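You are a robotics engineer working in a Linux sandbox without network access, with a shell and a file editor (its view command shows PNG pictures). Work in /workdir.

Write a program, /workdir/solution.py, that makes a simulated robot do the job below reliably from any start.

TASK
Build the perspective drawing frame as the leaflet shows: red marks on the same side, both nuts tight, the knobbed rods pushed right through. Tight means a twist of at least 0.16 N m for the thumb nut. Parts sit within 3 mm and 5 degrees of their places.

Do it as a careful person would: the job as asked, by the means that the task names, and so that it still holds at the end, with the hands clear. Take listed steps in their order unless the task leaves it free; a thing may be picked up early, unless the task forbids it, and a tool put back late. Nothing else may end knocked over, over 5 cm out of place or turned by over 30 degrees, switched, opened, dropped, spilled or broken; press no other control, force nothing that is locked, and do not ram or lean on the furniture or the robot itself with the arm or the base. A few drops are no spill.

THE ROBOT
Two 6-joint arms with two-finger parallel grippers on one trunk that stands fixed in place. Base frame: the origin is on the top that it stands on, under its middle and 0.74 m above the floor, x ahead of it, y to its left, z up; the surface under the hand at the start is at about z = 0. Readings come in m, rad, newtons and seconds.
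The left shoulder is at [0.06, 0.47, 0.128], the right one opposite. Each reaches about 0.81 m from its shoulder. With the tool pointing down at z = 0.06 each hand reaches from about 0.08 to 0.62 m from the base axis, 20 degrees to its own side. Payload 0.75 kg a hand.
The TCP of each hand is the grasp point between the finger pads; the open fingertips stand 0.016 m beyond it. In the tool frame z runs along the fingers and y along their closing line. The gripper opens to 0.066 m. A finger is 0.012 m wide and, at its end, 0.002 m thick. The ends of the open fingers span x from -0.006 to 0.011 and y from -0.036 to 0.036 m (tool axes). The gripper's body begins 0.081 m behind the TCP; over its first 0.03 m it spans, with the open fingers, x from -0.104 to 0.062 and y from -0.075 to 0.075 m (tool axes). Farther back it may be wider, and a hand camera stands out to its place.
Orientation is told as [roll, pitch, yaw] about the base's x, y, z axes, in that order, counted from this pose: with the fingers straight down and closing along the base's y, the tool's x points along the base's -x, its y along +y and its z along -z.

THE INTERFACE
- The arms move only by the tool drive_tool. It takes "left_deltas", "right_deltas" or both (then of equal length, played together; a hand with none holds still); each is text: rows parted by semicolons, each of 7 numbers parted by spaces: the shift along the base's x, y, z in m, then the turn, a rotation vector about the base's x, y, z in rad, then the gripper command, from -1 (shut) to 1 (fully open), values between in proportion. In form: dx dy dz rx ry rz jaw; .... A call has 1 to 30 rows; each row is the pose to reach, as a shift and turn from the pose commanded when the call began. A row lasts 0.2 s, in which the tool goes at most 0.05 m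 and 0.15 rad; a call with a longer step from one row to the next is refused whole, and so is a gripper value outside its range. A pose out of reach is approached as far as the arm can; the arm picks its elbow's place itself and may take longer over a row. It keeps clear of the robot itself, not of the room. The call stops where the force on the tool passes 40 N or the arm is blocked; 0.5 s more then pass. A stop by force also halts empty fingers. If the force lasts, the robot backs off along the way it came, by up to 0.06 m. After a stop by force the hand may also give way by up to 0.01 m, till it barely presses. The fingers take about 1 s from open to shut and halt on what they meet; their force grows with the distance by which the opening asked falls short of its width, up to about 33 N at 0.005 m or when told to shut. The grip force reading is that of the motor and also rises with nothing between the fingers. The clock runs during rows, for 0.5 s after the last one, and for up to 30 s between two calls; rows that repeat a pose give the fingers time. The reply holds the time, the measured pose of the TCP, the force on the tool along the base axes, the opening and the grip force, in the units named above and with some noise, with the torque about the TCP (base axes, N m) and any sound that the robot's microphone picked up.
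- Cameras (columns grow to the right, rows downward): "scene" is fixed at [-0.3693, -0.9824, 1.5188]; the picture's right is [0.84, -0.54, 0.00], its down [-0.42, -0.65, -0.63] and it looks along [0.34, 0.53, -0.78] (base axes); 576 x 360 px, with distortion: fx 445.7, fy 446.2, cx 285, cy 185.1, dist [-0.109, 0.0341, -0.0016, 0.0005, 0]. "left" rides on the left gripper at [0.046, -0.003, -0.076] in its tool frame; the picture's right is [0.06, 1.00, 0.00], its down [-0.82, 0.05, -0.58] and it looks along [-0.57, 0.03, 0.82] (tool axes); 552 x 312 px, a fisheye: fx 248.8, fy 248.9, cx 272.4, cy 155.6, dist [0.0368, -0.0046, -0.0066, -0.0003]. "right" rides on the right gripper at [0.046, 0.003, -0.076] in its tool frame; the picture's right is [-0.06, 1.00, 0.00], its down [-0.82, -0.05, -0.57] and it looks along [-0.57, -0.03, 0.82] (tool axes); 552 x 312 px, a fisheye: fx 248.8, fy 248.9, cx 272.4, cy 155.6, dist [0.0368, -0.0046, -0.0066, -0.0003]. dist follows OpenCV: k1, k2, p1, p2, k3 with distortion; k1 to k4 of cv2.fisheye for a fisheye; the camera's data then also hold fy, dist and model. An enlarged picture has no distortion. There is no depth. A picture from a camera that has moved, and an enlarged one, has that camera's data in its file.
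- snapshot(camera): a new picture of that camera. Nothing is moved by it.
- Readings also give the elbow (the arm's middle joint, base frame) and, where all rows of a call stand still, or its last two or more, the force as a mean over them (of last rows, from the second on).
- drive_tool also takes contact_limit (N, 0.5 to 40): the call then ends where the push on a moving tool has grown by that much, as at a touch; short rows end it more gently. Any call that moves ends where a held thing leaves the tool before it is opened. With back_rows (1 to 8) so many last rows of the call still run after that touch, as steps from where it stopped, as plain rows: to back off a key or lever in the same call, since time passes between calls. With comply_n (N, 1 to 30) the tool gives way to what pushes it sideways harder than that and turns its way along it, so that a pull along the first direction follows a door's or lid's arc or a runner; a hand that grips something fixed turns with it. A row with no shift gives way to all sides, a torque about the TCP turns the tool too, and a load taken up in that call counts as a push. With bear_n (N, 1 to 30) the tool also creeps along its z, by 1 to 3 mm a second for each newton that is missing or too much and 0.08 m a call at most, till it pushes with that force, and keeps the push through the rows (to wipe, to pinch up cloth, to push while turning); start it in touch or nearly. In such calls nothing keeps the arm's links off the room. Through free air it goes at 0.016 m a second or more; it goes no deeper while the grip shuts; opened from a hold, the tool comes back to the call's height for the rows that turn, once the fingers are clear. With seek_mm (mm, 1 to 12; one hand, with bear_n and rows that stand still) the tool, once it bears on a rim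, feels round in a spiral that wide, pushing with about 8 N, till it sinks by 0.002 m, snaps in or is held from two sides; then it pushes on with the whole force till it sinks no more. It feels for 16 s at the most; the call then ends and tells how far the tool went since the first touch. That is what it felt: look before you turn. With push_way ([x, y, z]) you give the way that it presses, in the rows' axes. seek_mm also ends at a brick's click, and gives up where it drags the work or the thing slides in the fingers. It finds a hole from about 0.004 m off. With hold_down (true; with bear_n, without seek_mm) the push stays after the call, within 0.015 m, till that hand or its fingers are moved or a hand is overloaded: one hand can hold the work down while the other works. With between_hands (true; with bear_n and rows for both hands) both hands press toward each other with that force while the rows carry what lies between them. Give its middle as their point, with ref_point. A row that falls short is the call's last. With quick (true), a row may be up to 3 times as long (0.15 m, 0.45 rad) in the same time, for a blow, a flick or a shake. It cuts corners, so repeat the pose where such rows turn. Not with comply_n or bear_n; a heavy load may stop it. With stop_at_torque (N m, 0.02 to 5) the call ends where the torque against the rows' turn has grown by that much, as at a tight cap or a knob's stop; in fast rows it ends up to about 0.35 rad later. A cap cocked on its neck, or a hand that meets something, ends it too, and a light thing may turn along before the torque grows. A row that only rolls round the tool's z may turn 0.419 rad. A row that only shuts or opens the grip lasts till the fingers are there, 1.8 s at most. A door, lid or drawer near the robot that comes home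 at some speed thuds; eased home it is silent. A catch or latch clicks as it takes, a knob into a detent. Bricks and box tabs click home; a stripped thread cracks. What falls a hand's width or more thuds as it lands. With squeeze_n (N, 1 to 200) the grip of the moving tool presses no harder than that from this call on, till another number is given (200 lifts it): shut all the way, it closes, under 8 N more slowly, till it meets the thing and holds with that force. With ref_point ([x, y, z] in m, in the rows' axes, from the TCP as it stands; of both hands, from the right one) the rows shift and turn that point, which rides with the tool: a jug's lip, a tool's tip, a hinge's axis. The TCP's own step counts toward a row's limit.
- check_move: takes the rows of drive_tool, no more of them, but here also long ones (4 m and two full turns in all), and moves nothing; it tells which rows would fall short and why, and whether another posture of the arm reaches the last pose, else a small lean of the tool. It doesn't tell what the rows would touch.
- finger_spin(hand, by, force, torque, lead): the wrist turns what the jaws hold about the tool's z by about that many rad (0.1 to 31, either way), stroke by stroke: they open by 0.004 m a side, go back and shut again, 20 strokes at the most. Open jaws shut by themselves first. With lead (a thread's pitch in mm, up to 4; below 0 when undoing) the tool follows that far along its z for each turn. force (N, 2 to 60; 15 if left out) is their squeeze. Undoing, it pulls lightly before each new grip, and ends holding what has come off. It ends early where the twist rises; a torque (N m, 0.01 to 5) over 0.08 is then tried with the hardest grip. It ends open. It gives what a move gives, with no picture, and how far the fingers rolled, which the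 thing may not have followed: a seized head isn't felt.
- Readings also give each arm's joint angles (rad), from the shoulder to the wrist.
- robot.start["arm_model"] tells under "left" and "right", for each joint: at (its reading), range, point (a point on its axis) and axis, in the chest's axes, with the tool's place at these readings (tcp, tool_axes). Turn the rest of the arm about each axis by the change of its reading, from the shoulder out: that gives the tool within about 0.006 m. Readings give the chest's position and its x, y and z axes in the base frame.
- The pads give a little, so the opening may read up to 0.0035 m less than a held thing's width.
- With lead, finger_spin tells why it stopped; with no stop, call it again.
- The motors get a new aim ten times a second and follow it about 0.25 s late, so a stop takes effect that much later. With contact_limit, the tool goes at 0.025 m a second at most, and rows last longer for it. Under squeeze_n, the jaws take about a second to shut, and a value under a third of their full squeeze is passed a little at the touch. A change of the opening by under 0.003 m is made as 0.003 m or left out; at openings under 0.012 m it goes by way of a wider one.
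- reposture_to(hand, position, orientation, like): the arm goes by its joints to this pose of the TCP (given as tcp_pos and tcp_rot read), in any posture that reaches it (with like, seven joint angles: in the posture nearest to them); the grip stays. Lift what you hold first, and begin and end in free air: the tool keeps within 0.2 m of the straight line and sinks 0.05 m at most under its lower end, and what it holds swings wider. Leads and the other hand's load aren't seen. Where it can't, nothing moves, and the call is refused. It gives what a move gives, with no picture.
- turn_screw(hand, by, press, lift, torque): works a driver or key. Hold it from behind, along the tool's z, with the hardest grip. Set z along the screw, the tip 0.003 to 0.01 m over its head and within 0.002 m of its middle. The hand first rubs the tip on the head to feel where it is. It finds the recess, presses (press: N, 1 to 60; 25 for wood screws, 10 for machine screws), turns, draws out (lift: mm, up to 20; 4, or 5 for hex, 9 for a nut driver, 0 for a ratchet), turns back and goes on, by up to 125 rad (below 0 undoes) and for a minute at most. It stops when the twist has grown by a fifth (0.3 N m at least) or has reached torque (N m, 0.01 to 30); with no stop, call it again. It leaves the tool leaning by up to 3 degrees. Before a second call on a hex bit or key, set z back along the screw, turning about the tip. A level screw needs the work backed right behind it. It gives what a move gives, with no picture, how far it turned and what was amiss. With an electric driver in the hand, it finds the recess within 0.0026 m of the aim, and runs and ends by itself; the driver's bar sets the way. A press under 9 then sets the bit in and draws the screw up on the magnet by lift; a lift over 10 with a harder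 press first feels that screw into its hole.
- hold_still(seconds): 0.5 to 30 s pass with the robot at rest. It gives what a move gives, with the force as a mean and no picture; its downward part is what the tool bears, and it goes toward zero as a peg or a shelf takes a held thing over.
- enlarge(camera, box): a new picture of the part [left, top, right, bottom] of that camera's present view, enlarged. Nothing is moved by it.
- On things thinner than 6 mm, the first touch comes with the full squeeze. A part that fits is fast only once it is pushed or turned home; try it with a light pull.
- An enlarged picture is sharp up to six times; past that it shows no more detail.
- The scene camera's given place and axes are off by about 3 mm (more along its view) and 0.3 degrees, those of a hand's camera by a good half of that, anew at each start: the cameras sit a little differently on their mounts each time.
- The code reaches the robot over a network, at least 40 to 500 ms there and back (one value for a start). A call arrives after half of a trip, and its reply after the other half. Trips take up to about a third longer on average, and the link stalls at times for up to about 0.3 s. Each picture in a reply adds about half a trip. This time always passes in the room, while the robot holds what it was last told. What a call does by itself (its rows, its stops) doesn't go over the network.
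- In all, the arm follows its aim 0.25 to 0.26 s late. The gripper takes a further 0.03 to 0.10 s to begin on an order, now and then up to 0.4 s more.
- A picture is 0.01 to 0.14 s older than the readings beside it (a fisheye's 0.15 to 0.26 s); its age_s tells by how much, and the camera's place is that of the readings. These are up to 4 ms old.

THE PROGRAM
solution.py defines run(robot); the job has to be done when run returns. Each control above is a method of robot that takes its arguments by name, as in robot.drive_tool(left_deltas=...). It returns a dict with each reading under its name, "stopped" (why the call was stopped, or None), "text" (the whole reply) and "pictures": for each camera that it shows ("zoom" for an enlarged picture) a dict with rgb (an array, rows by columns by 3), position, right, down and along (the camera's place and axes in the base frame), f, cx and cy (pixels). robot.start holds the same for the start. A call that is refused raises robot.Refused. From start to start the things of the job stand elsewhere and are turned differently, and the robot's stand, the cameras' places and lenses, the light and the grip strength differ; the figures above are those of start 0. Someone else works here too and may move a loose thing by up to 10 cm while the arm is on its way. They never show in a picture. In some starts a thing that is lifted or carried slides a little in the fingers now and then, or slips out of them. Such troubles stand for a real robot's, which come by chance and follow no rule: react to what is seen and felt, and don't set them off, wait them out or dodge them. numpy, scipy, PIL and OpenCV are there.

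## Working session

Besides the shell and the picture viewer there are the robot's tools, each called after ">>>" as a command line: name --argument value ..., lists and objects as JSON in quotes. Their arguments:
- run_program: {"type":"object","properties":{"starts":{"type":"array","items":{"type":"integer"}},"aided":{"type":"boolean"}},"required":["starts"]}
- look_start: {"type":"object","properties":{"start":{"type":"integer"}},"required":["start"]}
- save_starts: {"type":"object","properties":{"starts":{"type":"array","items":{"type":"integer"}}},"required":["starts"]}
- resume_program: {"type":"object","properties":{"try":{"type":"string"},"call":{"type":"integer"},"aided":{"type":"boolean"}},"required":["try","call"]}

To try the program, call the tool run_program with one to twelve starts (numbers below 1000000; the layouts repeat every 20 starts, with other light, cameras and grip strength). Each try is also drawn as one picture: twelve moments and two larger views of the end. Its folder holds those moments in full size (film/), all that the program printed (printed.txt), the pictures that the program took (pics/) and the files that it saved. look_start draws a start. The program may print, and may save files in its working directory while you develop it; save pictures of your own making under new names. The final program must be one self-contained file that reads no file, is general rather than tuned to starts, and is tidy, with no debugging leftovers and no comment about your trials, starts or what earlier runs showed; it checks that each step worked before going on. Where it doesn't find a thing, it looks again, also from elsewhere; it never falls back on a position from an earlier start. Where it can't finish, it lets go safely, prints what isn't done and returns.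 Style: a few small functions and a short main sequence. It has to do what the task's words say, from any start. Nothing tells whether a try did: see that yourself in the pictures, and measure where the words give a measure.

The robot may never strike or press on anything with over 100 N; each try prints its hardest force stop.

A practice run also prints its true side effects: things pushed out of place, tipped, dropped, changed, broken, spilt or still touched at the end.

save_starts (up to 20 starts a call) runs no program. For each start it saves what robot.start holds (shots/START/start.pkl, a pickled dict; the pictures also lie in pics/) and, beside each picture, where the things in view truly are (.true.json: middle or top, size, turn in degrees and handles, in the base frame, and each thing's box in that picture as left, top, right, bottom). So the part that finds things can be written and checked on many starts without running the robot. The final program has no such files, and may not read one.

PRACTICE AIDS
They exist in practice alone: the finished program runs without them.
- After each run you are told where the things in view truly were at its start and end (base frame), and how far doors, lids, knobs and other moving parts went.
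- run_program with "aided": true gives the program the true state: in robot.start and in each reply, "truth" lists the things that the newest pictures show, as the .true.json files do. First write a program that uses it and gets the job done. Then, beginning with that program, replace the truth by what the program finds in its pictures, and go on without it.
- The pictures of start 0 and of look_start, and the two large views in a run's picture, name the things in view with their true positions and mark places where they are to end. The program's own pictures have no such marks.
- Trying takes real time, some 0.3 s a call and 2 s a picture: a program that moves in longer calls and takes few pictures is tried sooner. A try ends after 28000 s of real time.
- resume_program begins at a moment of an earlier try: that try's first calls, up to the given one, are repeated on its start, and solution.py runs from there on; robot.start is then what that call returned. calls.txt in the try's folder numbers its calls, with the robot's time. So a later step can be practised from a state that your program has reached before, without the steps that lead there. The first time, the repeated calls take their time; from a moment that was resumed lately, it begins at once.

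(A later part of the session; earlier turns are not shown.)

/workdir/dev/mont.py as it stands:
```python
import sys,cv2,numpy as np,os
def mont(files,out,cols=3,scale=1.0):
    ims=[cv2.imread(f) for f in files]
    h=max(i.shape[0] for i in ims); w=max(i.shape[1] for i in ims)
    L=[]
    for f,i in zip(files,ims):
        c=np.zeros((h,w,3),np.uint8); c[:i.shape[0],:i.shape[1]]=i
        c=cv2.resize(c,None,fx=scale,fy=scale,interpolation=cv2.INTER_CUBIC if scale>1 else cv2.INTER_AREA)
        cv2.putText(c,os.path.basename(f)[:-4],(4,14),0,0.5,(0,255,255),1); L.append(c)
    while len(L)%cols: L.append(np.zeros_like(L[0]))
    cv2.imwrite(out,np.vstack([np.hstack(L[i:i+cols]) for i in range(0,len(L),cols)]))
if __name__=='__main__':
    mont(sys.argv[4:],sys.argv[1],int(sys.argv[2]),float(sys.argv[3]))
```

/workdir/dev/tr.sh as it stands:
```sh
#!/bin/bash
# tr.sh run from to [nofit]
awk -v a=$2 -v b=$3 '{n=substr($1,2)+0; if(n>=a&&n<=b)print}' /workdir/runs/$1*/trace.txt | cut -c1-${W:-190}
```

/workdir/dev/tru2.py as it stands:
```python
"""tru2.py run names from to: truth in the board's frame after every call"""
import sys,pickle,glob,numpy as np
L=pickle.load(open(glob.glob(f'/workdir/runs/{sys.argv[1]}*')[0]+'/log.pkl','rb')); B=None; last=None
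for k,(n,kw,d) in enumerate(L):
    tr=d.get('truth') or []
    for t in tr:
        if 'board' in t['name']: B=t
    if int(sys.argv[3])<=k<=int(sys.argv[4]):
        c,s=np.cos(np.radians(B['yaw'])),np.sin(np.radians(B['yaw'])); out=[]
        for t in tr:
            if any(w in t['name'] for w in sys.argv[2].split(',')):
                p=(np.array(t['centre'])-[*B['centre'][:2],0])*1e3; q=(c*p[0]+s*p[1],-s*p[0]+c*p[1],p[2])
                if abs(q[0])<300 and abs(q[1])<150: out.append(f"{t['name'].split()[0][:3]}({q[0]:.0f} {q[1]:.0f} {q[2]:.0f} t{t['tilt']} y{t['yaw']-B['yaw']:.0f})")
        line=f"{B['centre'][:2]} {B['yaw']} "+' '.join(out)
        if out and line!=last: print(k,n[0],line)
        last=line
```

```bash
cd /workdir; W=150 dev/tr.sh 033_start304 485 515 | grep -v "fit@.*\(board\|upright\|rail\|rest\)"; python3 dev/tru2.py 033_start304 knobbed 495 516
```

```text
[485 1182s]    l n8 to (290.3 112.5 246.4) miss (0.0 0.4 0.9)(0.4 0.0 0.4) F(-3.2 5.0 -2.0) op 39.2 sag(-4 -3 -6 4 7 -2) 
[485 1182s] install -> done
[485 1182s] install ===== knobbed rod
[485 1182s] fetch knobbed rod (360.3 -252.9 20.8) yaw 124.0 z (-0.1 -1.0 -0.0) by right tilt -45 w 15 cost 2.1 cpu 141
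[486 1188s]    l n24 to (200.0 420.0 290.0) miss (-0.1 -0.9 -1.2)(0.1 -0.2 -0.0) F(1.8 -2.4 1.7) op 39.2 sag(6 -4 -1 4 1 6) 
[487 1194s]    r n25 to (351.0 -378.7 68.9) miss (-0.3 -0.6 -1.1)(-0.2 -0.5 0.5) F(1.7 -0.4 1.9) op 32.8 sag(8 -2 1 1 2 -1) 
[488 1194s]    fit@488 knobbed rod 0.75x73 moved (-0.0 1.0 0.1)(-0.0 -0.0 0.0) 
[489 1198s]    r n9 to (352.3 -363.4 54.9) miss (0.6 -1.2 -0.5)(-0.2 -0.2 -0.1) F(0.8 -1.0 2.9) op 32.8 sag(6 -2 1 1 -1 -3) 
[490 1198s]    fit@490 knobbed rod 0.73x130 moved (-0.0 -0.3 0.3)(-0.0 -0.0 -0.1) 
[491 1202s]    r n14 to (354.0 -339.0 30.3) miss (-0.5 -0.6 0.3)(0.1 0.1 0.1) F(-0.4 -1.0 2.0) op 32.8 sag(4 -2 1 -2 2 -2) 
[492 1204s] fetch -> opening 14.4
[493 1206s]    r n7 to (353.8 -338.8 70.6) miss (-0.5 -0.0 -1.5)(0.0 0.3 -0.3) F(-0.8 -0.2 -3.3) op 14.4 sag(4 0 3 0 -0 -1) 
[494 1208s]    r n4 to (307.6 -339.7 86.8) miss (1.1 0.6 0.1)(-0.2 -0.1 0.0) F(4.8 0.8 -1.2) op 14.4 sag(4 1 0 -1 -3 3) 
[495 1208s]    fit@495 knobbed rod 0.79x70 moved (0.4 -1.1 0.9)(0.3 -0.2 -0.0) 
[495 1208s]    tip swung (0.1 -0.0 -1.0)
[495 1208s]    fit@495 knobbed rod 0.80x70 moved (0.1 -0.6 0.0)(-0.2 -0.0 0.0) 
[495 1208s] look -> True off (0.8 1.0 244.9)(0.2 -0.4 0.3)
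[496 1211s]    r n9 to (307.8 -314.8 86.0) miss (-0.8 1.0 1.8)(0.1 -0.3 0.3) F(-0.2 -1.0 1.5) op 14.4 sag(6 -3 0 -2 -1 3) 
[497 1214s]    r n9 to (307.8 -314.8 86.0) miss (-0.1 -0.5 -0.1)(-0.1 0.0 -0.0) F(0.6 -1.0 1.6) op 14.4 sag(6 -4 1 -3 -1 4) 
[497 1214s] line_up -> (0.5 -0.0 220.5)
[498 1214s]    fit@498 knobbed rod 0.81x70 moved (0.0 -0.2 -0.5)(-0.4 0.0 -0.0) 
[498 1214s]    tip swung (-0.0 0.0 0.3)
[498 1214s]    fit@498 knobbed rod 0.80x70 moved (0.0 -0.2 -0.3)(-0.2 0.0 -0.0) 
[498 1214s] look -> True off (2.8 -0.1 221.4)(0.1 -0.7 -0.1)
[499 1217s]    r n8 to (307.9 -314.2 85.8) miss (-0.4 0.8 0.6)(0.2 0.0 -0.0) F(0.1 -0.7 1.2) op 14.4 sag(7 -5 1 -1 -1 4) 
[499 1217s] line_up -> (-1.2 -0.3 219.2)
[500 1217s]    fit@500 knobbed rod 0.79x169 moved (-0.1 -0.2 0.3)(0.1 0.0 0.1) 
[500 1217s]    tip swung (0.3 -0.1 -2.8)
[500 1217s]    fit@500 knobbed rod 0.80x168 moved (-0.1 0.0 0.6)(0.4 0.0 0.1) 
[500 1217s] look -> True off (-0.5 -0.2 219.8)(0.2 -0.0 -0.1)
[501 1222s]    r n16 to (308.0 -298.9 85.6) miss (0.0 -1.5 -0.7)(0.1 0.2 -0.2) F(-2.4 -2.1 -0.6) op 14.4 push 
[501 1222s] peck knobbed rod (0.3 0.6 1.5)
[501 1222s] enter -> 212 True (0.3 0.6 206.5)
[502 1227s]    r n20 to (301.9 -154.0 85.6) miss (0.8 0.5 -0.6)(0.2 0.1 0.0) F(-3.1 -5.2 2.2) op 14.4 sag(5 -0 -1 4 1 -2) 
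[503 1227s]    fit@503 knobbed rod 0.79x52 moved (-0.4 -0.6 0.2)(0.1 0.1 0.2) 
[503 1227s] look -> True off (1.1 -0.0 60.6)(-0.3 0.1 -0.1)
[504 1230s]    r n9 to (300.6 -131.7 85.5) miss (0.9 -0.7 -0.5)(-0.4 -0.0 -0.2) F(-3.0 -3.1 0.3) op 14.4 sag(5 -0 -3 -4 -1 6) 
[504 1230s] line_up -> (1.9 1.6 38.8)
[505 1230s]    fit@505 knobbed rod 0.82x50 moved (-0.1 -0.5 0.2)(0.0 0.1 -0.0) 
[505 1230s] look -> True off (2.0 1.4 39.3)(0.2 -0.4 -0.1)
[506 1233s]    r n8 to (300.7 -131.1 85.4) miss (0.7 -0.1 -0.6)(0.1 -0.2 0.1) F(-2.6 -2.5 -0.6) op 14.4 sag(4 1 -2 -1 -1 1) 
[506 1233s] line_up -> (0.3 0.4 38.1)
[507 1233s]    fit@507 knobbed rod 0.83x136 moved (0.2 -1.1 0.0)(-0.2 0.1 -0.2) 
[507 1233s] look -> True off (1.0 1.3 39.3)(0.2 -0.1 0.1)
[508 1238s]    r n16 to (300.2 -115.0 85.0) miss (0.3 -1.8 0.5)(0.2 -0.1 -0.2) F(-3.6 -3.6 1.3) op 14.4 push 
[508 1238s] peck knobbed rod (-1.1 1.0 1.8)
[508 1238s] enter -> 30 True (-1.1 1.0 24.8)
[509 1240s]    r n6 to (299.2 -92.0 85.0) miss (0.1 -2.4 0.7)(-0.0 0.1 -0.3) F(-6.1 -12.9 4.0) op 14.4 push 
[510 1240s]    fit@510 knobbed rod 0.81x46 moved (0.1 0.0 -1.7)(-1.2 -0.1 -0.0) 
[510 1240s] look -> True off (4.3 0.8 2.5)(0.2 -1.3 -0.1)
[510 1240s] press_home -> True (4.3 0.8 2.5)
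[511 1242s]    r n1 to (299.1 -94.5 85.7) miss (0.1 -0.2 0.1)(0.1 -0.1 0.2) F(-1.1 -3.0 0.9) op 14.4 push 
[513 1246s]    r n8 to (300.6 -134.4 123.7) miss (-0.3 -0.5 -1.2)(-0.1 0.2 0.3) F(3.2 3.2 -1.6) op 32.4 sag(2 4 -3 -2 5 -3) 
[514 1246s]    fit@514 knobbed rod 0.86x36 moved (0.0 0.1 0.0)(-0.0 -0.0 0.0) 
[514 1246s] install -> done
[515 1248s] install ===== knobbed rod
[515 1248s] fetch knobbed rod (311.4 -250.0 20.8) yaw 76.1 z (-0.1 -1.0 -0.0) by right tilt -45 w 15 cost 2.1 cpu 145
495 e [0.227, 0.02] -88.0 kno(248 73 20 t90 y263) kno(250 66 77 t90 y36)
496 d [0.227, 0.02] -88.0 kno(248 73 20 t90 y263) kno(224 64 78 t90 y130)
497 d [0.227, 0.02] -88.0 kno(248 73 20 t90 y263) kno(226 65 76 t90 y-92)
499 d [0.227, 0.02] -88.0 kno(248 73 20 t90 y263) kno(224 66 78 t91 y185)
501 d [0.227, 0.02] -88.0 kno(248 73 20 t90 y263) kno(210 67 77 t91 y195)
502 d [0.227, 0.02] -88.0 kno(248 73 20 t90 y263) kno(64 66 77 t91 y183)
504 d [0.227, 0.02] -88.0 kno(248 73 20 t90 y263) kno(42 67 78 t91 y180)
506 d [0.227, 0.02] -88.0 kno(248 73 20 t90 y263) kno(41 66 78 t92 y172)
507 e [0.227, 0.02] -88.0 kno(248 73 20 t90 y263) kno(41 66 78 t92 y171)
508 d [0.227, 0.02] -88.0 kno(248 73 20 t90 y263) kno(26 65 77 t90 y161)
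509 d [0.227, 0.02] -88.0 kno(248 73 20 t90 y263) kno(4 65 77 t90 y231)
510 e [0.227, 0.02] -88.0 kno(248 73 20 t90 y263) kno(4 65 77 t90 y229)
511 d [0.227, 0.02] -88.0 kno(248 73 20 t90 y263) kno(4 65 77 t90 y188)
512 d [0.227, 0.02] -88.0 kno(248 73 20 t90 y263) kno(4 65 77 t90 y-89)
```

```bash
cd /workdir; grep -n "===== \|push_home\|TROUBLE" runs/033_start300/trace.txt | cut -c1-120 | tail -22; for s in 304 308 319 300 315; do echo $s; grep "fetch knobbed" runs/033_start$s/trace.txt | cut -c1-140; done
```

```text
1271:[681 1756s] TROUBLE in push_home the knobbed rod is not where it was
1272:[681 1756s] TROUBLE in install the knobbed rod is not where it was
1345:[710 1814s] install ===== knobbed rod
1346:[710 1814s] push_home knobbed rod
1354:[714 1823s] TROUBLE in fetch the knobbed rod is not where it was
1355:[714 1823s] TROUBLE in push_home the knobbed rod is not where it was
1356:[714 1823s] TROUBLE in install the knobbed rod is not where it was
1429:[743 1882s] install ===== knobbed rod
1430:[743 1882s] push_home knobbed rod
1438:[747 1890s] TROUBLE in fetch the knobbed rod is not where it was
1439:[747 1890s] TROUBLE in push_home the knobbed rod is not where it was
1440:[747 1890s] TROUBLE in install the knobbed rod is not where it was
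1513:[776 1949s] install ===== knobbed rod
1514:[776 1949s] push_home knobbed rod
1523:[781 1960s] TROUBLE in fetch the knobbed rod is not where it was
1524:[781 1960s] TROUBLE in push_home the knobbed rod is not where it was
1525:[781 1960s] TROUBLE in install the knobbed rod is not where it was
1597:[810 2019s] install ===== knobbed rod
1598:[810 2019s] push_home knobbed rod
1606:[814 2028s] TROUBLE in fetch the knobbed rod is not where it was
1607:[814 2028s] TROUBLE in push_home the knobbed rod is not where it was
1608:[814 2028s] TROUBLE in install the knobbed rod is not where it was
304
[485 1182s] fetch knobbed rod (360.3 -252.9 20.8) yaw 124.0 z (-0.1 -1.0 -0.0) by right tilt -45 w 15 cost 2.1 cpu 141
[515 1248s] fetch knobbed rod (311.4 -250.0 20.8) yaw 76.1 z (-0.1 -1.0 -0.0) by right tilt -45 w 15 cost 2.1 cpu 145
308
[473 1214s] fetch knobbed rod (317.9 -394.8 20.8) yaw 74.2 z (-0.0 -1.0 -0.0) by right tilt -45 w 15 cost 2.2 cpu 253
[506 1283s] fetch knobbed rod (366.7 -397.4 20.8) yaw 63.6 z (-0.1 -1.0 -0.0) by right tilt -45 w 15 cost 2.1 cpu 257
319
[538 1220s] fetch knobbed rod (426.9 -344.7 20.8) yaw -43.6 z (0.1 -1.0 0.0) by right tilt -45 w 15 cost 2.1 cpu 156
[567 1284s] fetch knobbed rod (476.2 -340.7 20.8) yaw 72.1 z (0.1 -1.0 -0.0) by right tilt -45 w 15 cost 2.1 cpu 159
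300
[548 1467s] fetch knobbed rod (332.3 -414.6 20.8) yaw -130.9 z (-0.2 -1.0 0.0) by right tilt -70 w 5 cost 3.2 cpu 294
[570 1517s] fetch knobbed rod (257.5 -181.8 75.7) yaw 79.6 z (-0.2 -1.0 -0.0) by right tilt -53 w 15 cost 2.8 cpu 298
[676 1745s] fetch knobbed rod (275.7 -105.4 75.2) yaw -110.1 z (-0.2 -1.0 0.0) by right tilt -45 w 15 cost 2.3 cpu 317
[710 1814s] fetch knobbed rod (275.9 -107.1 75.6) yaw -108.0 z (-0.2 -1.0 0.0) by right tilt -45 w 15 cost 2.3 cpu 327
[743 1882s] fetch knobbed rod (276.7 -107.9 75.8) yaw -107.1 z (-0.2 -1.0 0.0) by right tilt -45 w 15 cost 2.3 cpu 336
[776 1949s] fetch knobbed rod (276.7 -107.2 75.9) yaw -105.9 z (-0.2 -1.0 0.0) by right tilt -45 w 15 cost 2.3 cpu 346
[810 2019s] fetch knobbed rod (277.0 -107.3 75.9) yaw -105.2 z (-0.2 -1.0 0.0) by right tilt -45 w 15 cost 2.3 cpu 357
315
[457 1239s] fetch knobbed rod (217.9 -257.2 20.8) yaw -40.6 z (-0.4 -0.9 0.0) by right tilt -70 w 5 cost 3.4 cpu 183
[482 1301s] fetch knobbed rod (267.7 -97.3 75.4) yaw 89.6 z (-0.0 -1.0 -0.0) by right tilt -45 w 15 cost 2.2 cpu 187
[546 1455s] fetch knobbed rod (277.1 6.6 74.9) yaw -21.5 z (0.1 -1.0 0.0) by right tilt -45 w 15 cost 2.2 cpu 202
[577 1531s] fetch knobbed rod (278.1 9.6 74.4) yaw -25.0 z (0.1 -1.0 0.0) by right tilt -45 w 15 cost 2.2 cpu 213
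[632 1663s] fetch knobbed rod (275.3 30.7 77.2) yaw 94.6 z (0.1 -1.0 -0.0) by right tilt -45 w 15 cost 4.3 cpu 226
[663 1738s] fetch knobbed rod (275.8 30.3 77.2) yaw 94.6 z (0.1 -1.0 -0.0) by right tilt -45 w 15 cost 4.3 cpu 236
[694 1813s] fetch knobbed rod (277.1 27.9 77.2) yaw 94.9 z (0.1 -1.0 -0.0) by right tilt -45 w 15 cost 3.6 cpu 247
```

```bash
cd /workdir; grep -n "=====" runs/033_start306/trace.txt | sed -n 7,10p | cut -c1-80; W=130 dev/tr.sh 033_start306 215 300 | grep "look ->\|peck\|enter\|wiggle\|press_home\|TROUBLE\|push $\|fetch" | cut -c1-130 | head -60; python3 dev/tru2.py 033_start306 rail,rod 219 243 | cut -c1-170
```

```text
408:[204 523s] install ===== rail
499:[243 616s] install ===== rail
666:[308 751s] install ===== rail
716:[332 799s] install ===== nut
[215 557s] look -> True off (-2.5 -0.3 52.7)(0.0 1.6 -0.8)
[219 565s] look -> True off (1.4 -0.6 29.4)(0.1 -0.2 -0.1)
[221 568s] look -> False off (0.7 0.3 29.1)(-0.8 -0.1 0.1)
[222 572s]    r n14 to (293.6 20.9 199.6) miss (0.4 -0.2 0.7)(-0.2 0.0 -0.2) F(4.5 9.0 2.6) op 33.6 push 
[222 572s] peck rail (0.2 0.4 0.7)
[222 572s] enter -> 24 True (0.2 0.4 19.7)
[223 574s]    r n5 to (293.6 20.9 180.6) miss (-0.2 -0.2 11.0)(1.0 -0.5 0.1) F(3.8 7.4 8.1) op 33.6 push 
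[224 574s] look -> True off (0.9 -0.1 11.4)(0.4 -4.9 0.1)
[225 577s]    r n6 to (293.7 19.7 180.2) miss (-0.4 0.2 10.7)(0.9 -0.6 0.1) F(2.6 4.6 9.5) op 33.6 push 
[226 577s] look -> True off (0.5 -0.1 11.4)(0.6 -4.7 0.0)
[226 577s] wiggle (5, 0.003) at (0.5 -0.1 11.4)
[227 583s]    r n26 to (293.8 18.8 199.9) miss (-0.6 -2.1 -7.5)(-1.5 0.7 0.2) F(0.5 0.1 -2.1) op 33.6 push 
[228 585s]    r n4 to (293.8 18.8 179.4) miss (-0.4 0.1 11.0)(1.0 -0.5 0.2) F(2.4 4.5 10.9) op 33.6 push 
[229 585s] look -> True off (0.9 0.1 11.3)(0.5 -4.6 0.1)
[229 585s] wiggle (5, 0.006) at (0.9 0.1 11.3)
[230 592s]    r n26 to (294.0 17.9 199.0) miss (-0.1 -1.2 -8.1)(-1.3 0.3 0.1) F(4.5 5.8 -0.8) op 33.6 push 
[231 593s]    r n4 to (294.0 17.9 178.8) miss (0.1 -1.3 1.3)(-0.6 0.2 0.0) F(2.5 4.5 5.8) op 33.6 push 
[232 593s] look -> True off (1.1 -0.1 1.2)(-0.4 0.7 0.1)
[232 593s] wiggle (8, 0.006) at (1.1 -0.1 1.2)
[233 600s]    r n26 to (294.0 18.1 181.7) miss (-1.6 -1.8 -1.4)(-0.4 0.3 0.3) F(4.0 5.6 5.2) op 33.6 push 
[234 601s]    r n2 to (294.0 18.1 179.0) miss (-1.7 -1.1 1.2)(-0.3 0.1 0.2) F(-1.1 -3.3 12.7) op 33.6 push 
[235 601s] look -> True off (1.0 -1.7 1.1)(-0.3 0.7 0.3)
[235 601s] wiggle (8, 0.003) at (1.0 -1.7 1.1)
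[236 608s]    r n26 to (294.0 18.3 181.5) miss (-0.0 -1.2 -1.4)(-0.3 0.4 0.1) F(2.6 4.6 5.2) op 33.6 push 
[237 609s]    r n2 to (294.0 18.3 179.0) miss (-0.3 -1.4 1.1)(-0.1 0.3 -0.1) F(2.8 4.1 9.8) op 33.6 push 
[238 609s] look -> True off (1.3 -0.5 1.1)(-0.4 0.7 -0.0)
[239 610s]    r n2 to (294.0 18.5 179.1) miss (-0.2 0.3 1.3)(0.0 0.4 0.2) F(-2.9 -6.7 13.2) op 33.6 push 
[240 610s] look -> True off (-0.4 -0.4 1.3)(-0.6 0.7 0.2)
[240 610s] press_home -> False (-0.4 -0.4 1.3)
[241 612s]    r n1 to (293.9 18.8 180.4) miss (-0.4 0.3 0.3)(-0.0 0.2 -0.0) F(0.7 -1.3 -1.5) op 33.6 push 
[242 614s]    r n8 to (293.5 19.2 231.7) miss (-0.2 -0.8 0.5)(-0.1 -0.1 -0.0) F(-3.9 -6.8 -3.6) op 33.6 push 
[242 614s] TROUBLE in install the rail does not go into its seat
[245 617s] look -> True off (0.7 0.8 54.8)(-0.1 0.1 0.0)
[247 620s] look -> True off (-0.2 -0.3 28.5)(0.4 0.1 -0.3)
[249 623s] look -> False off (1.3 0.6 28.4)(-0.9 -0.0 -0.1)
[250 627s]    r n13 to (293.9 18.9 198.0) miss (0.5 -0.5 1.3)(-0.1 0.2 0.1) F(-0.4 1.1 1.5) op 33.6 push 
[250 627s] peck rail (0.5 0.5 1.3)
[250 627s] enter -> 24 True (0.5 0.5 20.3)
[251 629s]    r n6 to (293.9 18.9 179.0) miss (-0.3 0.7 2.0)(0.5 0.4 -0.0) F(-0.2 -1.1 8.0) op 33.6 push 
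[252 629s] look -> True off (-1.0 -0.4 1.8)(-0.5 0.7 0.0)
[253 631s]    r n2 to (293.9 18.9 179.1) miss (-0.1 -0.0 1.4)(0.4 0.4 0.0) F(-3.3 -3.9 5.3) op 33.6 push 
[254 631s] look -> True off (-0.3 -0.4 1.7)(-0.5 0.7 0.1)
[254 631s] wiggle (5, 0.003) at (-0.3 -0.4 1.7)
[255 638s]    r n26 to (294.0 18.9 182.2) miss (-0.5 -0.9 -1.5)(-0.3 0.5 0.2) F(3.3 5.8 4.2) op 33.6 push 
[256 639s]    r n2 to (294.0 18.9 179.0) miss (-0.6 -0.7 1.7)(0.1 0.2 0.0) F(0.4 0.5 6.2) op 33.6 push 
[257 639s] look -> True off (0.5 -0.9 1.7)(-0.4 0.7 -0.0)
[257 639s] wiggle (5, 0.006) at (0.5 -0.9 1.7)
[258 645s]    r n26 to (294.0 19.0 182.3) miss (-0.2 -1.1 -1.4)(-0.3 0.4 0.2) F(2.6 3.8 1.9) op 33.6 push 
[259 647s]    r n2 to (294.0 19.0 179.1) miss (-0.2 -1.1 1.8)(-0.1 0.3 0.1) F(3.4 4.6 7.3) op 33.6 push 
[260 647s] look -> True off (1.0 -0.5 1.9)(-0.4 0.8 0.1)
[260 647s] wiggle (8, 0.006) at (1.0 -0.5 1.9)
[261 653s]    r n26 to (294.1 19.2 182.5) miss (-0.3 -0.7 -1.7)(-0.5 0.8 0.3) F(2.7 3.2 7.0) op 33.6 push 
[262 654s]    r n2 to (294.1 19.2 179.1) miss (-1.3 -0.9 1.8)(0.0 0.5 0.2) F(2.3 4.7 9.5) op 33.6 push 
[263 654s] look -> True off (0.8 -1.4 1.8)(-0.7 0.7 0.2)
[263 654s] wiggle (8, 0.003) at (0.8 -1.4 1.8)
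[264 661s]    r n26 to (294.1 19.3 182.3) miss (-1.2 -0.9 -1.3)(-0.2 0.5 0.2) F(3.4 5.2 7.1) op 33.6 push 
[265 662s]    r n2 to (294.1 19.3 179.0) miss (-2.0 -0.8 2.1)(0.3 0.3 0.1) F(0.9 -0.4 11.6) op 33.6 push 
[266 662s] look -> True off (0.7 -2.2 2.0)(-0.5 0.8 0.1)
[267 664s]    r n2 to (294.1 19.5 179.1) miss (-0.7 0.5 1.9)(0.2 0.7 -0.0) F(-2.3 -5.5 14.9) op 33.6 push 
[268 664s] look -> True off (-0.7 -1.2 2.0)(-0.8 0.7 0.1)
219 e [0.226, 0.021] -90.0 pla(38 73 92 t3 y229) pla(-37 74 92 t2 y41) pla(4 77 92 t3 y-23) hea(2 67 194 t1 y0)
220 d [0.226, 0.021] -90.0 pla(38 73 92 t3 y229) pla(-37 74 92 t2 y41) pla(4 77 92 t3 y-23) hea(1 68 193 t0 y0)
222 d [0.226, 0.021] -90.0 pla(38 73 92 t3 y229) pla(-37 74 92 t2 y41) pla(4 77 92 t3 y-23) hea(1 68 184 t1 y0)
223 d [0.226, 0.021] -90.0 pla(38 73 92 t3 y230) pla(-38 74 92 t1 y41) pla(3 77 92 t3 y-23) hea(1 68 176 t6 y0)
225 d [0.226, 0.021] -90.0 pla(38 73 92 t3 y230) pla(-38 74 92 t1 y41) pla(3 77 92 t3 y-23) hea(0 68 175 t6 y0)
227 d [0.226, 0.021] -90.0 pla(38 73 92 t3 y230) pla(-37 74 92 t2 y41) pla(4 75 92 t3 y-23) hea(3 67 177 t3 y0)
228 d [0.226, 0.021] -90.0 pla(37 72 92 t3 y230) pla(-38 74 92 t1 y41) pla(3 75 92 t2 y-23) hea(1 68 175 t6 y0)
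230 d [0.226, 0.021] -90.0 pla(41 74 92 t1 y230) pla(-37 75 92 t2 y41) pla(4 74 92 t3 y-23) hea(2 68 176 t3 y0)
231 d [0.226, 0.021] -90.0 pla(41 74 92 t1 y230) pla(-39 74 92 t1 y41) pla(1 74 92 t0 y-23) hea(1 68 165 t1 y0)
233 d [0.226, 0.021] -90.0 pla(42 73 92 t2 y231) pla(-38 73 92 t2 y41) pla(2 73 92 t2 y-23) hea(2 66 165 t1 y0)
234 d [0.226, 0.021] -90.0 pla(41 73 92 t1 y231) pla(-39 73 92 t1 y41) pla(1 73 92 t1 y-23) hea(2 66 165 t1 y0)
236 d [0.226, 0.021] -90.0 pla(41 75 92 t0 y231) pla(-39 75 92 t0 y41) pla(1 74 92 t0 y-23) hea(2 68 165 t1 y0)
237 d [0.226, 0.021] -90.0 pla(41 74 92 t0 y231) pla(-39 75 92 t0 y41) pla(1 74 92 t1 y-23) hea(2 68 165 t1 y0)
239 d [0.226, 0.021] -90.0 pla(40 75 92 t0 y231) pla(-40 75 92 t0 y41) pla(0 74 92 t0 y-23) hea(0 68 165 t1 y0)
240 e [0.226, 0.021] -90.0 pla(40 75 92 t0 y231) pla(-39 75 92 t0 y41) pla(0 74 92 t0 y-23) hea(0 68 165 t1 y0)
241 d [0.226, 0.021] -90.0 pla(40 74 92 t0 y231) pla(-40 74 92 t0 y41) pla(0 74 92 t0 y-23) hea(0 67 166 t1 y0)
242 d [0.226, 0.021] -90.0 pla(40 75 92 t0 y231) pla(-39 75 92 t0 y41) pla(0 74 92 t0 y-23) hea(1 67 217 t1 y0)
243 d [0.226, 0.021] -90.0 pla(40 75 92 t0 y231) pla(-39 75 92 t0 y41) pla(0 74 92 t0 y-23) hea(0 67 217 t1 y0)
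```

```bash
cd /workdir; grep -h "force\|stopped\|blocked" runs/033_start30[34]/trace.txt runs/033_start317/trace.txt | cut -c1-200 | head; echo; W=140 dev/tr.sh 033_start300 486 493; python3 dev/tru2.py 033_start300 nut 484 494 | cut -c1-150; grep "tw \|stroke\|TOO" runs/033_start315/trace.txt | awk '/stroke|TOO/{print substr($0,1,110)} /  tw/{printf "%s/%.1f ",$4,$NF*1000}' | tail -32
```

```text
[126 413s]    r n41 to (277.7 -91.1 40.6) miss (-36.3 -53.8 3.2)(0.3 -0.1 -14.0) F(-0.7 -0.8 -0.5) op 0.0 push stopped in row 27 (right hand): the force on the tool passed its limit at 40 N (the readi
[365 966s]    stroke (-0.2 -1.0 1.0) op 0.0216 tw -0.08 height 0.8 stopped in row 19 (right hand): the torque grew by the amount asked; the commanded pose is now the measured one
[59 198s]    l n41 to (270.3 181.2 40.3) miss (-10.7 18.9 3.1)(0.1 -0.5 3.9) F(-0.1 -0.3 -1.2) op 0.0 push stopped in row 9 (left hand): the force on the tool passed its limit at 40 N (the readings ar
[82 261s]    l n36 to (293.6 155.3 40.6) miss (-46.7 61.2 2.4)(-0.5 -0.5 16.5) F(1.0 -0.2 0.2) op 0.0 push stopped in row 18 (left hand): the force on the tool passed its limit at 40 N (the readings a
[329 836s]    stroke (0.6 3.5 0.6) op 0.0216 tw -0.06 height 0.7 stopped in row 20 (right hand): the torque grew by the amount asked; the commanded pose is now the measured one
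[447 1134s]    stroke (-3.0 -0.6 0.3) op 0.0216 tw 0.04 height 0.9 stopped in row 17 (left hand): the torque grew by the amount asked; the commanded pose is now the measured one
[97 360s]    r n21 to (122.2 -149.1 28.6) miss (25.5 -38.0 2.9)(-0.8 0.0 8.1) F(-0.1 0.5 0.0) op 0.0 push stopped in row 14 (right hand): the force on the tool passed its limit at 40 N (the readings a

[487 1357s]    resume l (0.0 0.0 0.0)(0.0 0.0 0.2)  
[487 1357s]    stroke (1.7 -1.7 0.5) op 0.0217 tw 0.01 height 0.7 stopped in row 22 (left hand): the torque grew by the amount asked; the co
[488 1358s]    l n1 to (294.8 37.7 192.7) miss (-0.0 0.1 0.1)(-0.0 -0.0 0.0) F(0.4 -0.6 0.6) op 21.7 push 
[490 1361s]    l n4 to (294.8 38.4 212.9) miss (0.0 0.0 0.5)(0.0 -0.1 -0.0) F(-4.0 6.7 -3.1) op 39.7 sag(0 -0 -1 0 1 0) 
[492 1364s]    fit@492 board 0.94x107 moved (-0.8 0.8 -0.4)(0.1 0.1 -0.1) 
[492 1364s]    fit@492 upright 0.74x72 moved (0.9 0.3 -0.0)(-0.1 0.7 -0.0) 
[492 1364s]    fit@492 nut 0.27x137 moved (-0.2 0.5 -0.4)(-0.2 -0.1 0.0) REJECTED
[492 1364s] TROUBLE in install the nut is not where it was
[492 1364s] recover keep=False
[493 1367s]    l n6 to (282.8 58.1 290.0) miss (0.0 0.6 -2.1)(0.2 0.1 0.0) F(-2.7 5.9 -5.0) op 49.7 sag(0 -4 12 0 -4 0) 
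484 d [0.215, -0.038] -99.0 thu(-90 65 182 t0 y-54) thu(91 66 181 t0 y7)
485 d [0.215, -0.038] -99.0 thu(-90 65 182 t0 y-53) thu(91 66 181 t0 y7)
486 d [0.215, -0.038] -99.0 thu(-91 64 182 t1 y32) thu(91 64 182 t1 y7)
489 d [0.215, -0.038] -99.0 thu(-91 64 182 t0 y32) thu(91 64 182 t0 y7)
[257 733s]    stroke (-0.8 2.1 5.8) op 0.023 tw 0.08 height 5.9 None
[266 757s]    stroke (-0.3 0.5 5.0) op 0.0219 tw 0.09 height 5.0 None
[275 780s]    stroke (-0.1 0.8 4.5) op 0.0216 tw 0.11 height 4.1 None
[284 804s]    stroke (0.5 0.5 3.1) op 0.0216 tw 0.12 height 3.2 None
[293 828s]    stroke (0.5 0.3 2.8) op 0.0216 tw 0.09 height 2.4 None
[302 853s]    stroke (0.3 0.7 1.7) op 0.0216 tw 0.06 height 1.5 None
[312 876s]    stroke (0.0 2.4 0.6) op 0.0216 tw -0.05 height 0.8 stopped in row 19 (right hand): the torque gr
0.20/21.2 0.17/21.2 0.22/21.2 0.28/21.2 0.27/21.2 0.27/21.2 0.34/21.4 0.32/21.4 0.40/21.4 0.36/21.4 0.37/21.4 [369 1041s]    stroke (1.9 1.3 4.0) op 0.0216 tw 0.08 height 5.9 None
[378 1066s]    stroke (0.1 -1.5 4.9) op 0.0216 tw 0.09 height 5.0 None
[387 1092s]    stroke (-0.6 -0.0 4.1) op 0.0216 tw 0.12 height 4.1 None
[396 1117s]    stroke (0.2 -1.5 2.9) op 0.0216 tw 0.08 height 3.2 None
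[405 1142s]    stroke (1.0 -1.0 1.9) op 0.0216 tw 0.05 height 2.4 None
[414 1166s]    stroke (-0.2 -1.2 0.9) op 0.0216 tw 0.06 height 1.5 None
[424 1190s]    stroke (0.1 -1.9 0.4) op 0.0216 tw 0.17 height 0.7 stopped in row 20 (left hand): the torque gr
0.14/21.2 0.19/21.2 0.18/21.2 0.18/21.2 0.16/21.2 0.22/21.2 0.26/21.2 0.24/21.2 0.21/21.4 0.27/21.4 0.29/21.4 0.34/21.4 0.26/21.4 0.28/21.4 0.25/21.4 0.29/21.4 0.29/21.4 0.28/21.4 0.36/21.4 0.31/21.4 0.31/21.6 0.35/21.9 
```

```bash
cd /workdir; cat dev/ov.sh; dev/ov.sh 033_start300 2 1.0 481 492; sed -n 1,200p src/j_board.py | grep -n "def \|Trouble\|follow\|\.go(" 
```

```text
#!/bin/bash
# ov.sh run cols scale calls...  (nearest overlay at or after each call)
d=$(ls -d /workdir/runs/$1* | head -1); c=$2; s=$3; shift 3; F=()
for n in "$@"; do f=$(ls $d/o*.jpg | awk -F/ -v n=$n '{k=substr($NF,2,4)+0; if(k>=n){print; exit}}'); [ -n "$f" ] && F+=($f); done
python3 /workdir/dev/mont.py /workdir/v/a.png $c $s "${F[@]}"
19:def lever(spot):
24:def slide(states, spot):
33:def sliding_force(boards, spot):
37:def pushing_hand(spot, pusher, off=0.0):
42:def distance_maps(bodies):
53:def underside(points, cell):
59:def placed(states, points):
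64:def map_clearance(maps, states, points):
71:def misfit(states, stock):
80:def board_poses(states):
87:def steps_within_reach(maps, stroke):
102:def strokes_at(maps, states, spot):
118:def plan_strokes(board, bodies):
139:def push_board(world, board, stroke):
151:    arm.follow([arm.joints_for(T @ hand) for T in boards],
161:def move_board(world):
```

View /workdir/v/a.png

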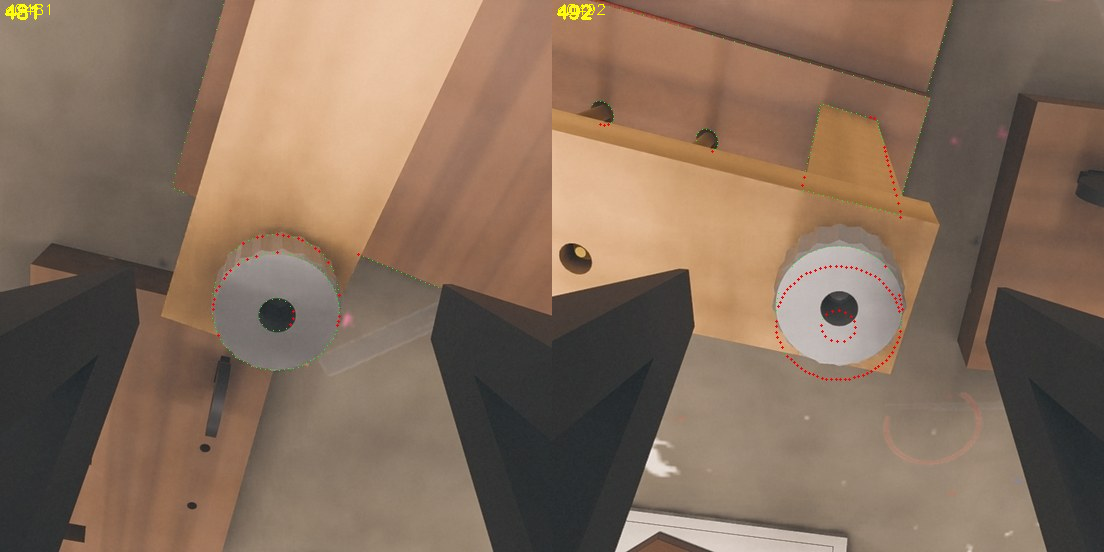

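```bash
cd /workdir; python3 dev/tru2.py 033_start300 knobbed 562 580 | cut -c1-120; W=150 dev/tr.sh 033_start300 566 579 | grep -v "fit@.*\(upright\|rail\)"; python3 dev/tru2.py 033_start315 knobbed 474 492 | cut -c1-120;  W=150 dev/tr.sh 033_start315 480 490 | grep "knobbed\|fetch"
```

```text
562 d [0.215, -0.038] -99.0 kno(226 64 78 t89 y-12)
564 d [0.215, -0.038] -99.0 kno(211 64 78 t89 y2)
565 d [0.215, -0.038] -99.0 kno(106 64 78 t89 y23)
566 e [0.215, -0.038] -99.0 kno(105 64 78 t89 y24)
567 d [0.215, -0.038] -99.0 kno(105 65 78 t89 y28)
568 d [0.215, -0.038] -99.0 kno(105 65 76 t95 y180)
577 d [0.215, -0.038] -99.0 kno(105 65 76 t95 y178)
578 d [0.216, -0.037] -98.0 kno(76 64 77 t90 y8)
579 e [0.216, -0.037] -98.0 kno(76 64 77 t89 y9)
580 d [0.216, -0.037] -98.0 kno(54 64 75 t87 y-5)
[566 1512s]    fit@566 board 1.00x121 moved (-0.0 -0.2 0.2)(-0.0 -0.1 0.2) 
[566 1512s]    fit@566 knobbed rod 0.93x40 moved (-0.0 0.0 -0.2)(0.4 0.0 -0.8) 
[566 1512s] look -> True off (-1.2 0.7 -1.6)(0.8 0.5 0.1)
[566 1512s] press_home -> True (-1.2 0.7 -1.6)
[567 1514s]    r n1 to (255.3 -189.9 85.7) miss (0.2 0.3 0.1)(0.1 -0.1 0.0) F(1.4 0.6 -0.7) op 3.7 push 
[569 1517s]    r n8 to (252.1 -208.0 137.6) miss (-2.4 0.1 -0.8)(-0.1 0.0 0.3) F(-0.6 -0.2 -2.7) op 21.7 sag(-4 -3 0 -0 4 -11) 
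[570 1517s]    fit@570 board 0.98x191 moved (0.2 -0.2 -0.1)(-0.0 -0.0 0.0) 
[570 1517s]    fit@570 knobbed rod 0.83x75 moved (-0.8 0.7 -1.6)(2.1 -0.4 -1.1) 
[570 1517s] push_home knobbed rod
[570 1517s] fetch knobbed rod (257.5 -181.8 75.7) yaw 79.6 z (-0.2 -1.0 -0.0) by right tilt -53 w 15 cost 2.8 cpu 298
[571 1522s]    r n15 to (234.5 -300.5 124.9) miss (3.1 0.8 2.4)(-0.0 -0.4 -0.2) F(2.7 2.4 0.3) op 32.8 sag(-0 -0 -9 -5 4 -3) 
[572 1522s]    fit@572 board 1.00x193 moved (-0.4 0.2 -0.0)(-0.0 0.0 0.0) 
[572 1522s]    fit@572 knobbed rod 0.70x72 moved (0.2 0.7 -1.1)(1.5 -0.3 0.1) 
[573 1525s]    r n9 to (237.0 -288.2 105.3) miss (-0.5 -2.3 -1.0)(-0.1 -0.0 0.0) F(0.9 -1.3 2.4) op 32.8 sag(-8 -2 -6 -6 8 -10) 
[574 1528s]    r n8 to (237.0 -288.2 105.3) miss (-0.6 0.5 -0.2)(0.1 -0.0 0.0) F(0.6 -1.0 1.9) op 32.8 sag(-7 -3 -5 -4 7 -11) 
[575 1528s]    fit@575 board 0.95x183 moved (-0.8 0.4 0.0)(-0.0 -0.0 0.1) 
[575 1528s]    fit@575 knobbed rod 0.72x128 moved (-0.1 -0.2 -0.1)(0.1 -0.0 -0.0) 
[576 1532s]    r n14 to (240.8 -265.5 78.4) miss (-0.8 -2.0 -1.4)(-0.2 -0.0 0.0) F(0.1 -0.5 0.5) op 32.8 sag(-12 -4 0 -5 8 -15) 
[577 1533s] fetch -> opening 14.3
[578 1535s]    r n7 to (249.8 -227.6 85.9) miss (-0.7 0.3 -1.2)(-0.1 -0.1 -0.3) F(-2.6 -3.7 -1.1) op 14.3 sag(-6 -4 4 -4 -3 -11) 
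[579 1535s]    fit@579 board 0.91x128 moved (0.3 0.5 0.9)(0.1 -0.2 0.1) 
[579 1535s]    fit@579 knobbed rod 0.77x65 moved (0.4 -0.6 2.9)(2.6 -0.6 -0.1) 
[579 1535s] look -> True off (-7.1 0.9 61.0)(0.5 2.5 0.2)
474 d [0.205, 0.03] -90.0 kno(246 -25 20 t90 y247) kno(224 64 81 t94 y188)
475 e [0.205, 0.03] -90.0 kno(246 -25 20 t90 y247) kno(223 64 81 t94 y186)
476 d [0.205, 0.03] -90.0 kno(246 -25 20 t90 y247) kno(209 64 76 t91 y218)
477 d [0.205, 0.03] -90.0 kno(246 -25 20 t90 y247) kno(104 64 77 t91 y215)
478 e [0.205, 0.03] -90.0 kno(246 -25 20 t90 y247) kno(104 64 77 t91 y214)
479 d [0.205, 0.03] -90.0 kno(246 -25 20 t90 y247) kno(103 64 77 t91 y207)
480 d [0.205, 0.03] -90.0 kno(246 -25 20 t90 y247) kno(103 64 76 t95 y180)
489 d [0.205, 0.03] -90.0 kno(246 -25 20 t90 y247) kno(103 64 76 t95 y178)
490 d [0.206, 0.033] -89.0 kno(249 -30 20 t90 y246) kno(74 65 78 t90 y-65)
491 e [0.206, 0.033] -89.0 kno(249 -30 20 t90 y246) kno(74 65 78 t90 y-61)
492 d [0.206, 0.033] -89.0 kno(249 -30 20 t90 y246) kno(49 65 75 t87 y-1)
[482 1301s]    fit@482 knobbed rod 0.86x77 moved (-1.1 3.3 -1.9)(2.6 0.0 -1.2) 
[482 1301s] push_home knobbed rod
[482 1301s] fetch knobbed rod (267.7 -97.3 75.4) yaw 89.6 z (-0.0 -1.0 -0.0) by right tilt -45 w 15 cost 2.2 cpu 187
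[484 1308s]    fit@484 knobbed rod 0.77x64 moved (0.3 0.8 -1.3)(1.7 0.0 0.2) 
[487 1314s]    fit@487 knobbed rod 0.69x108 moved (0.1 0.0 0.1)(-0.1 -0.0 0.1) 
[489 1320s] fetch -> opening 14.5
```

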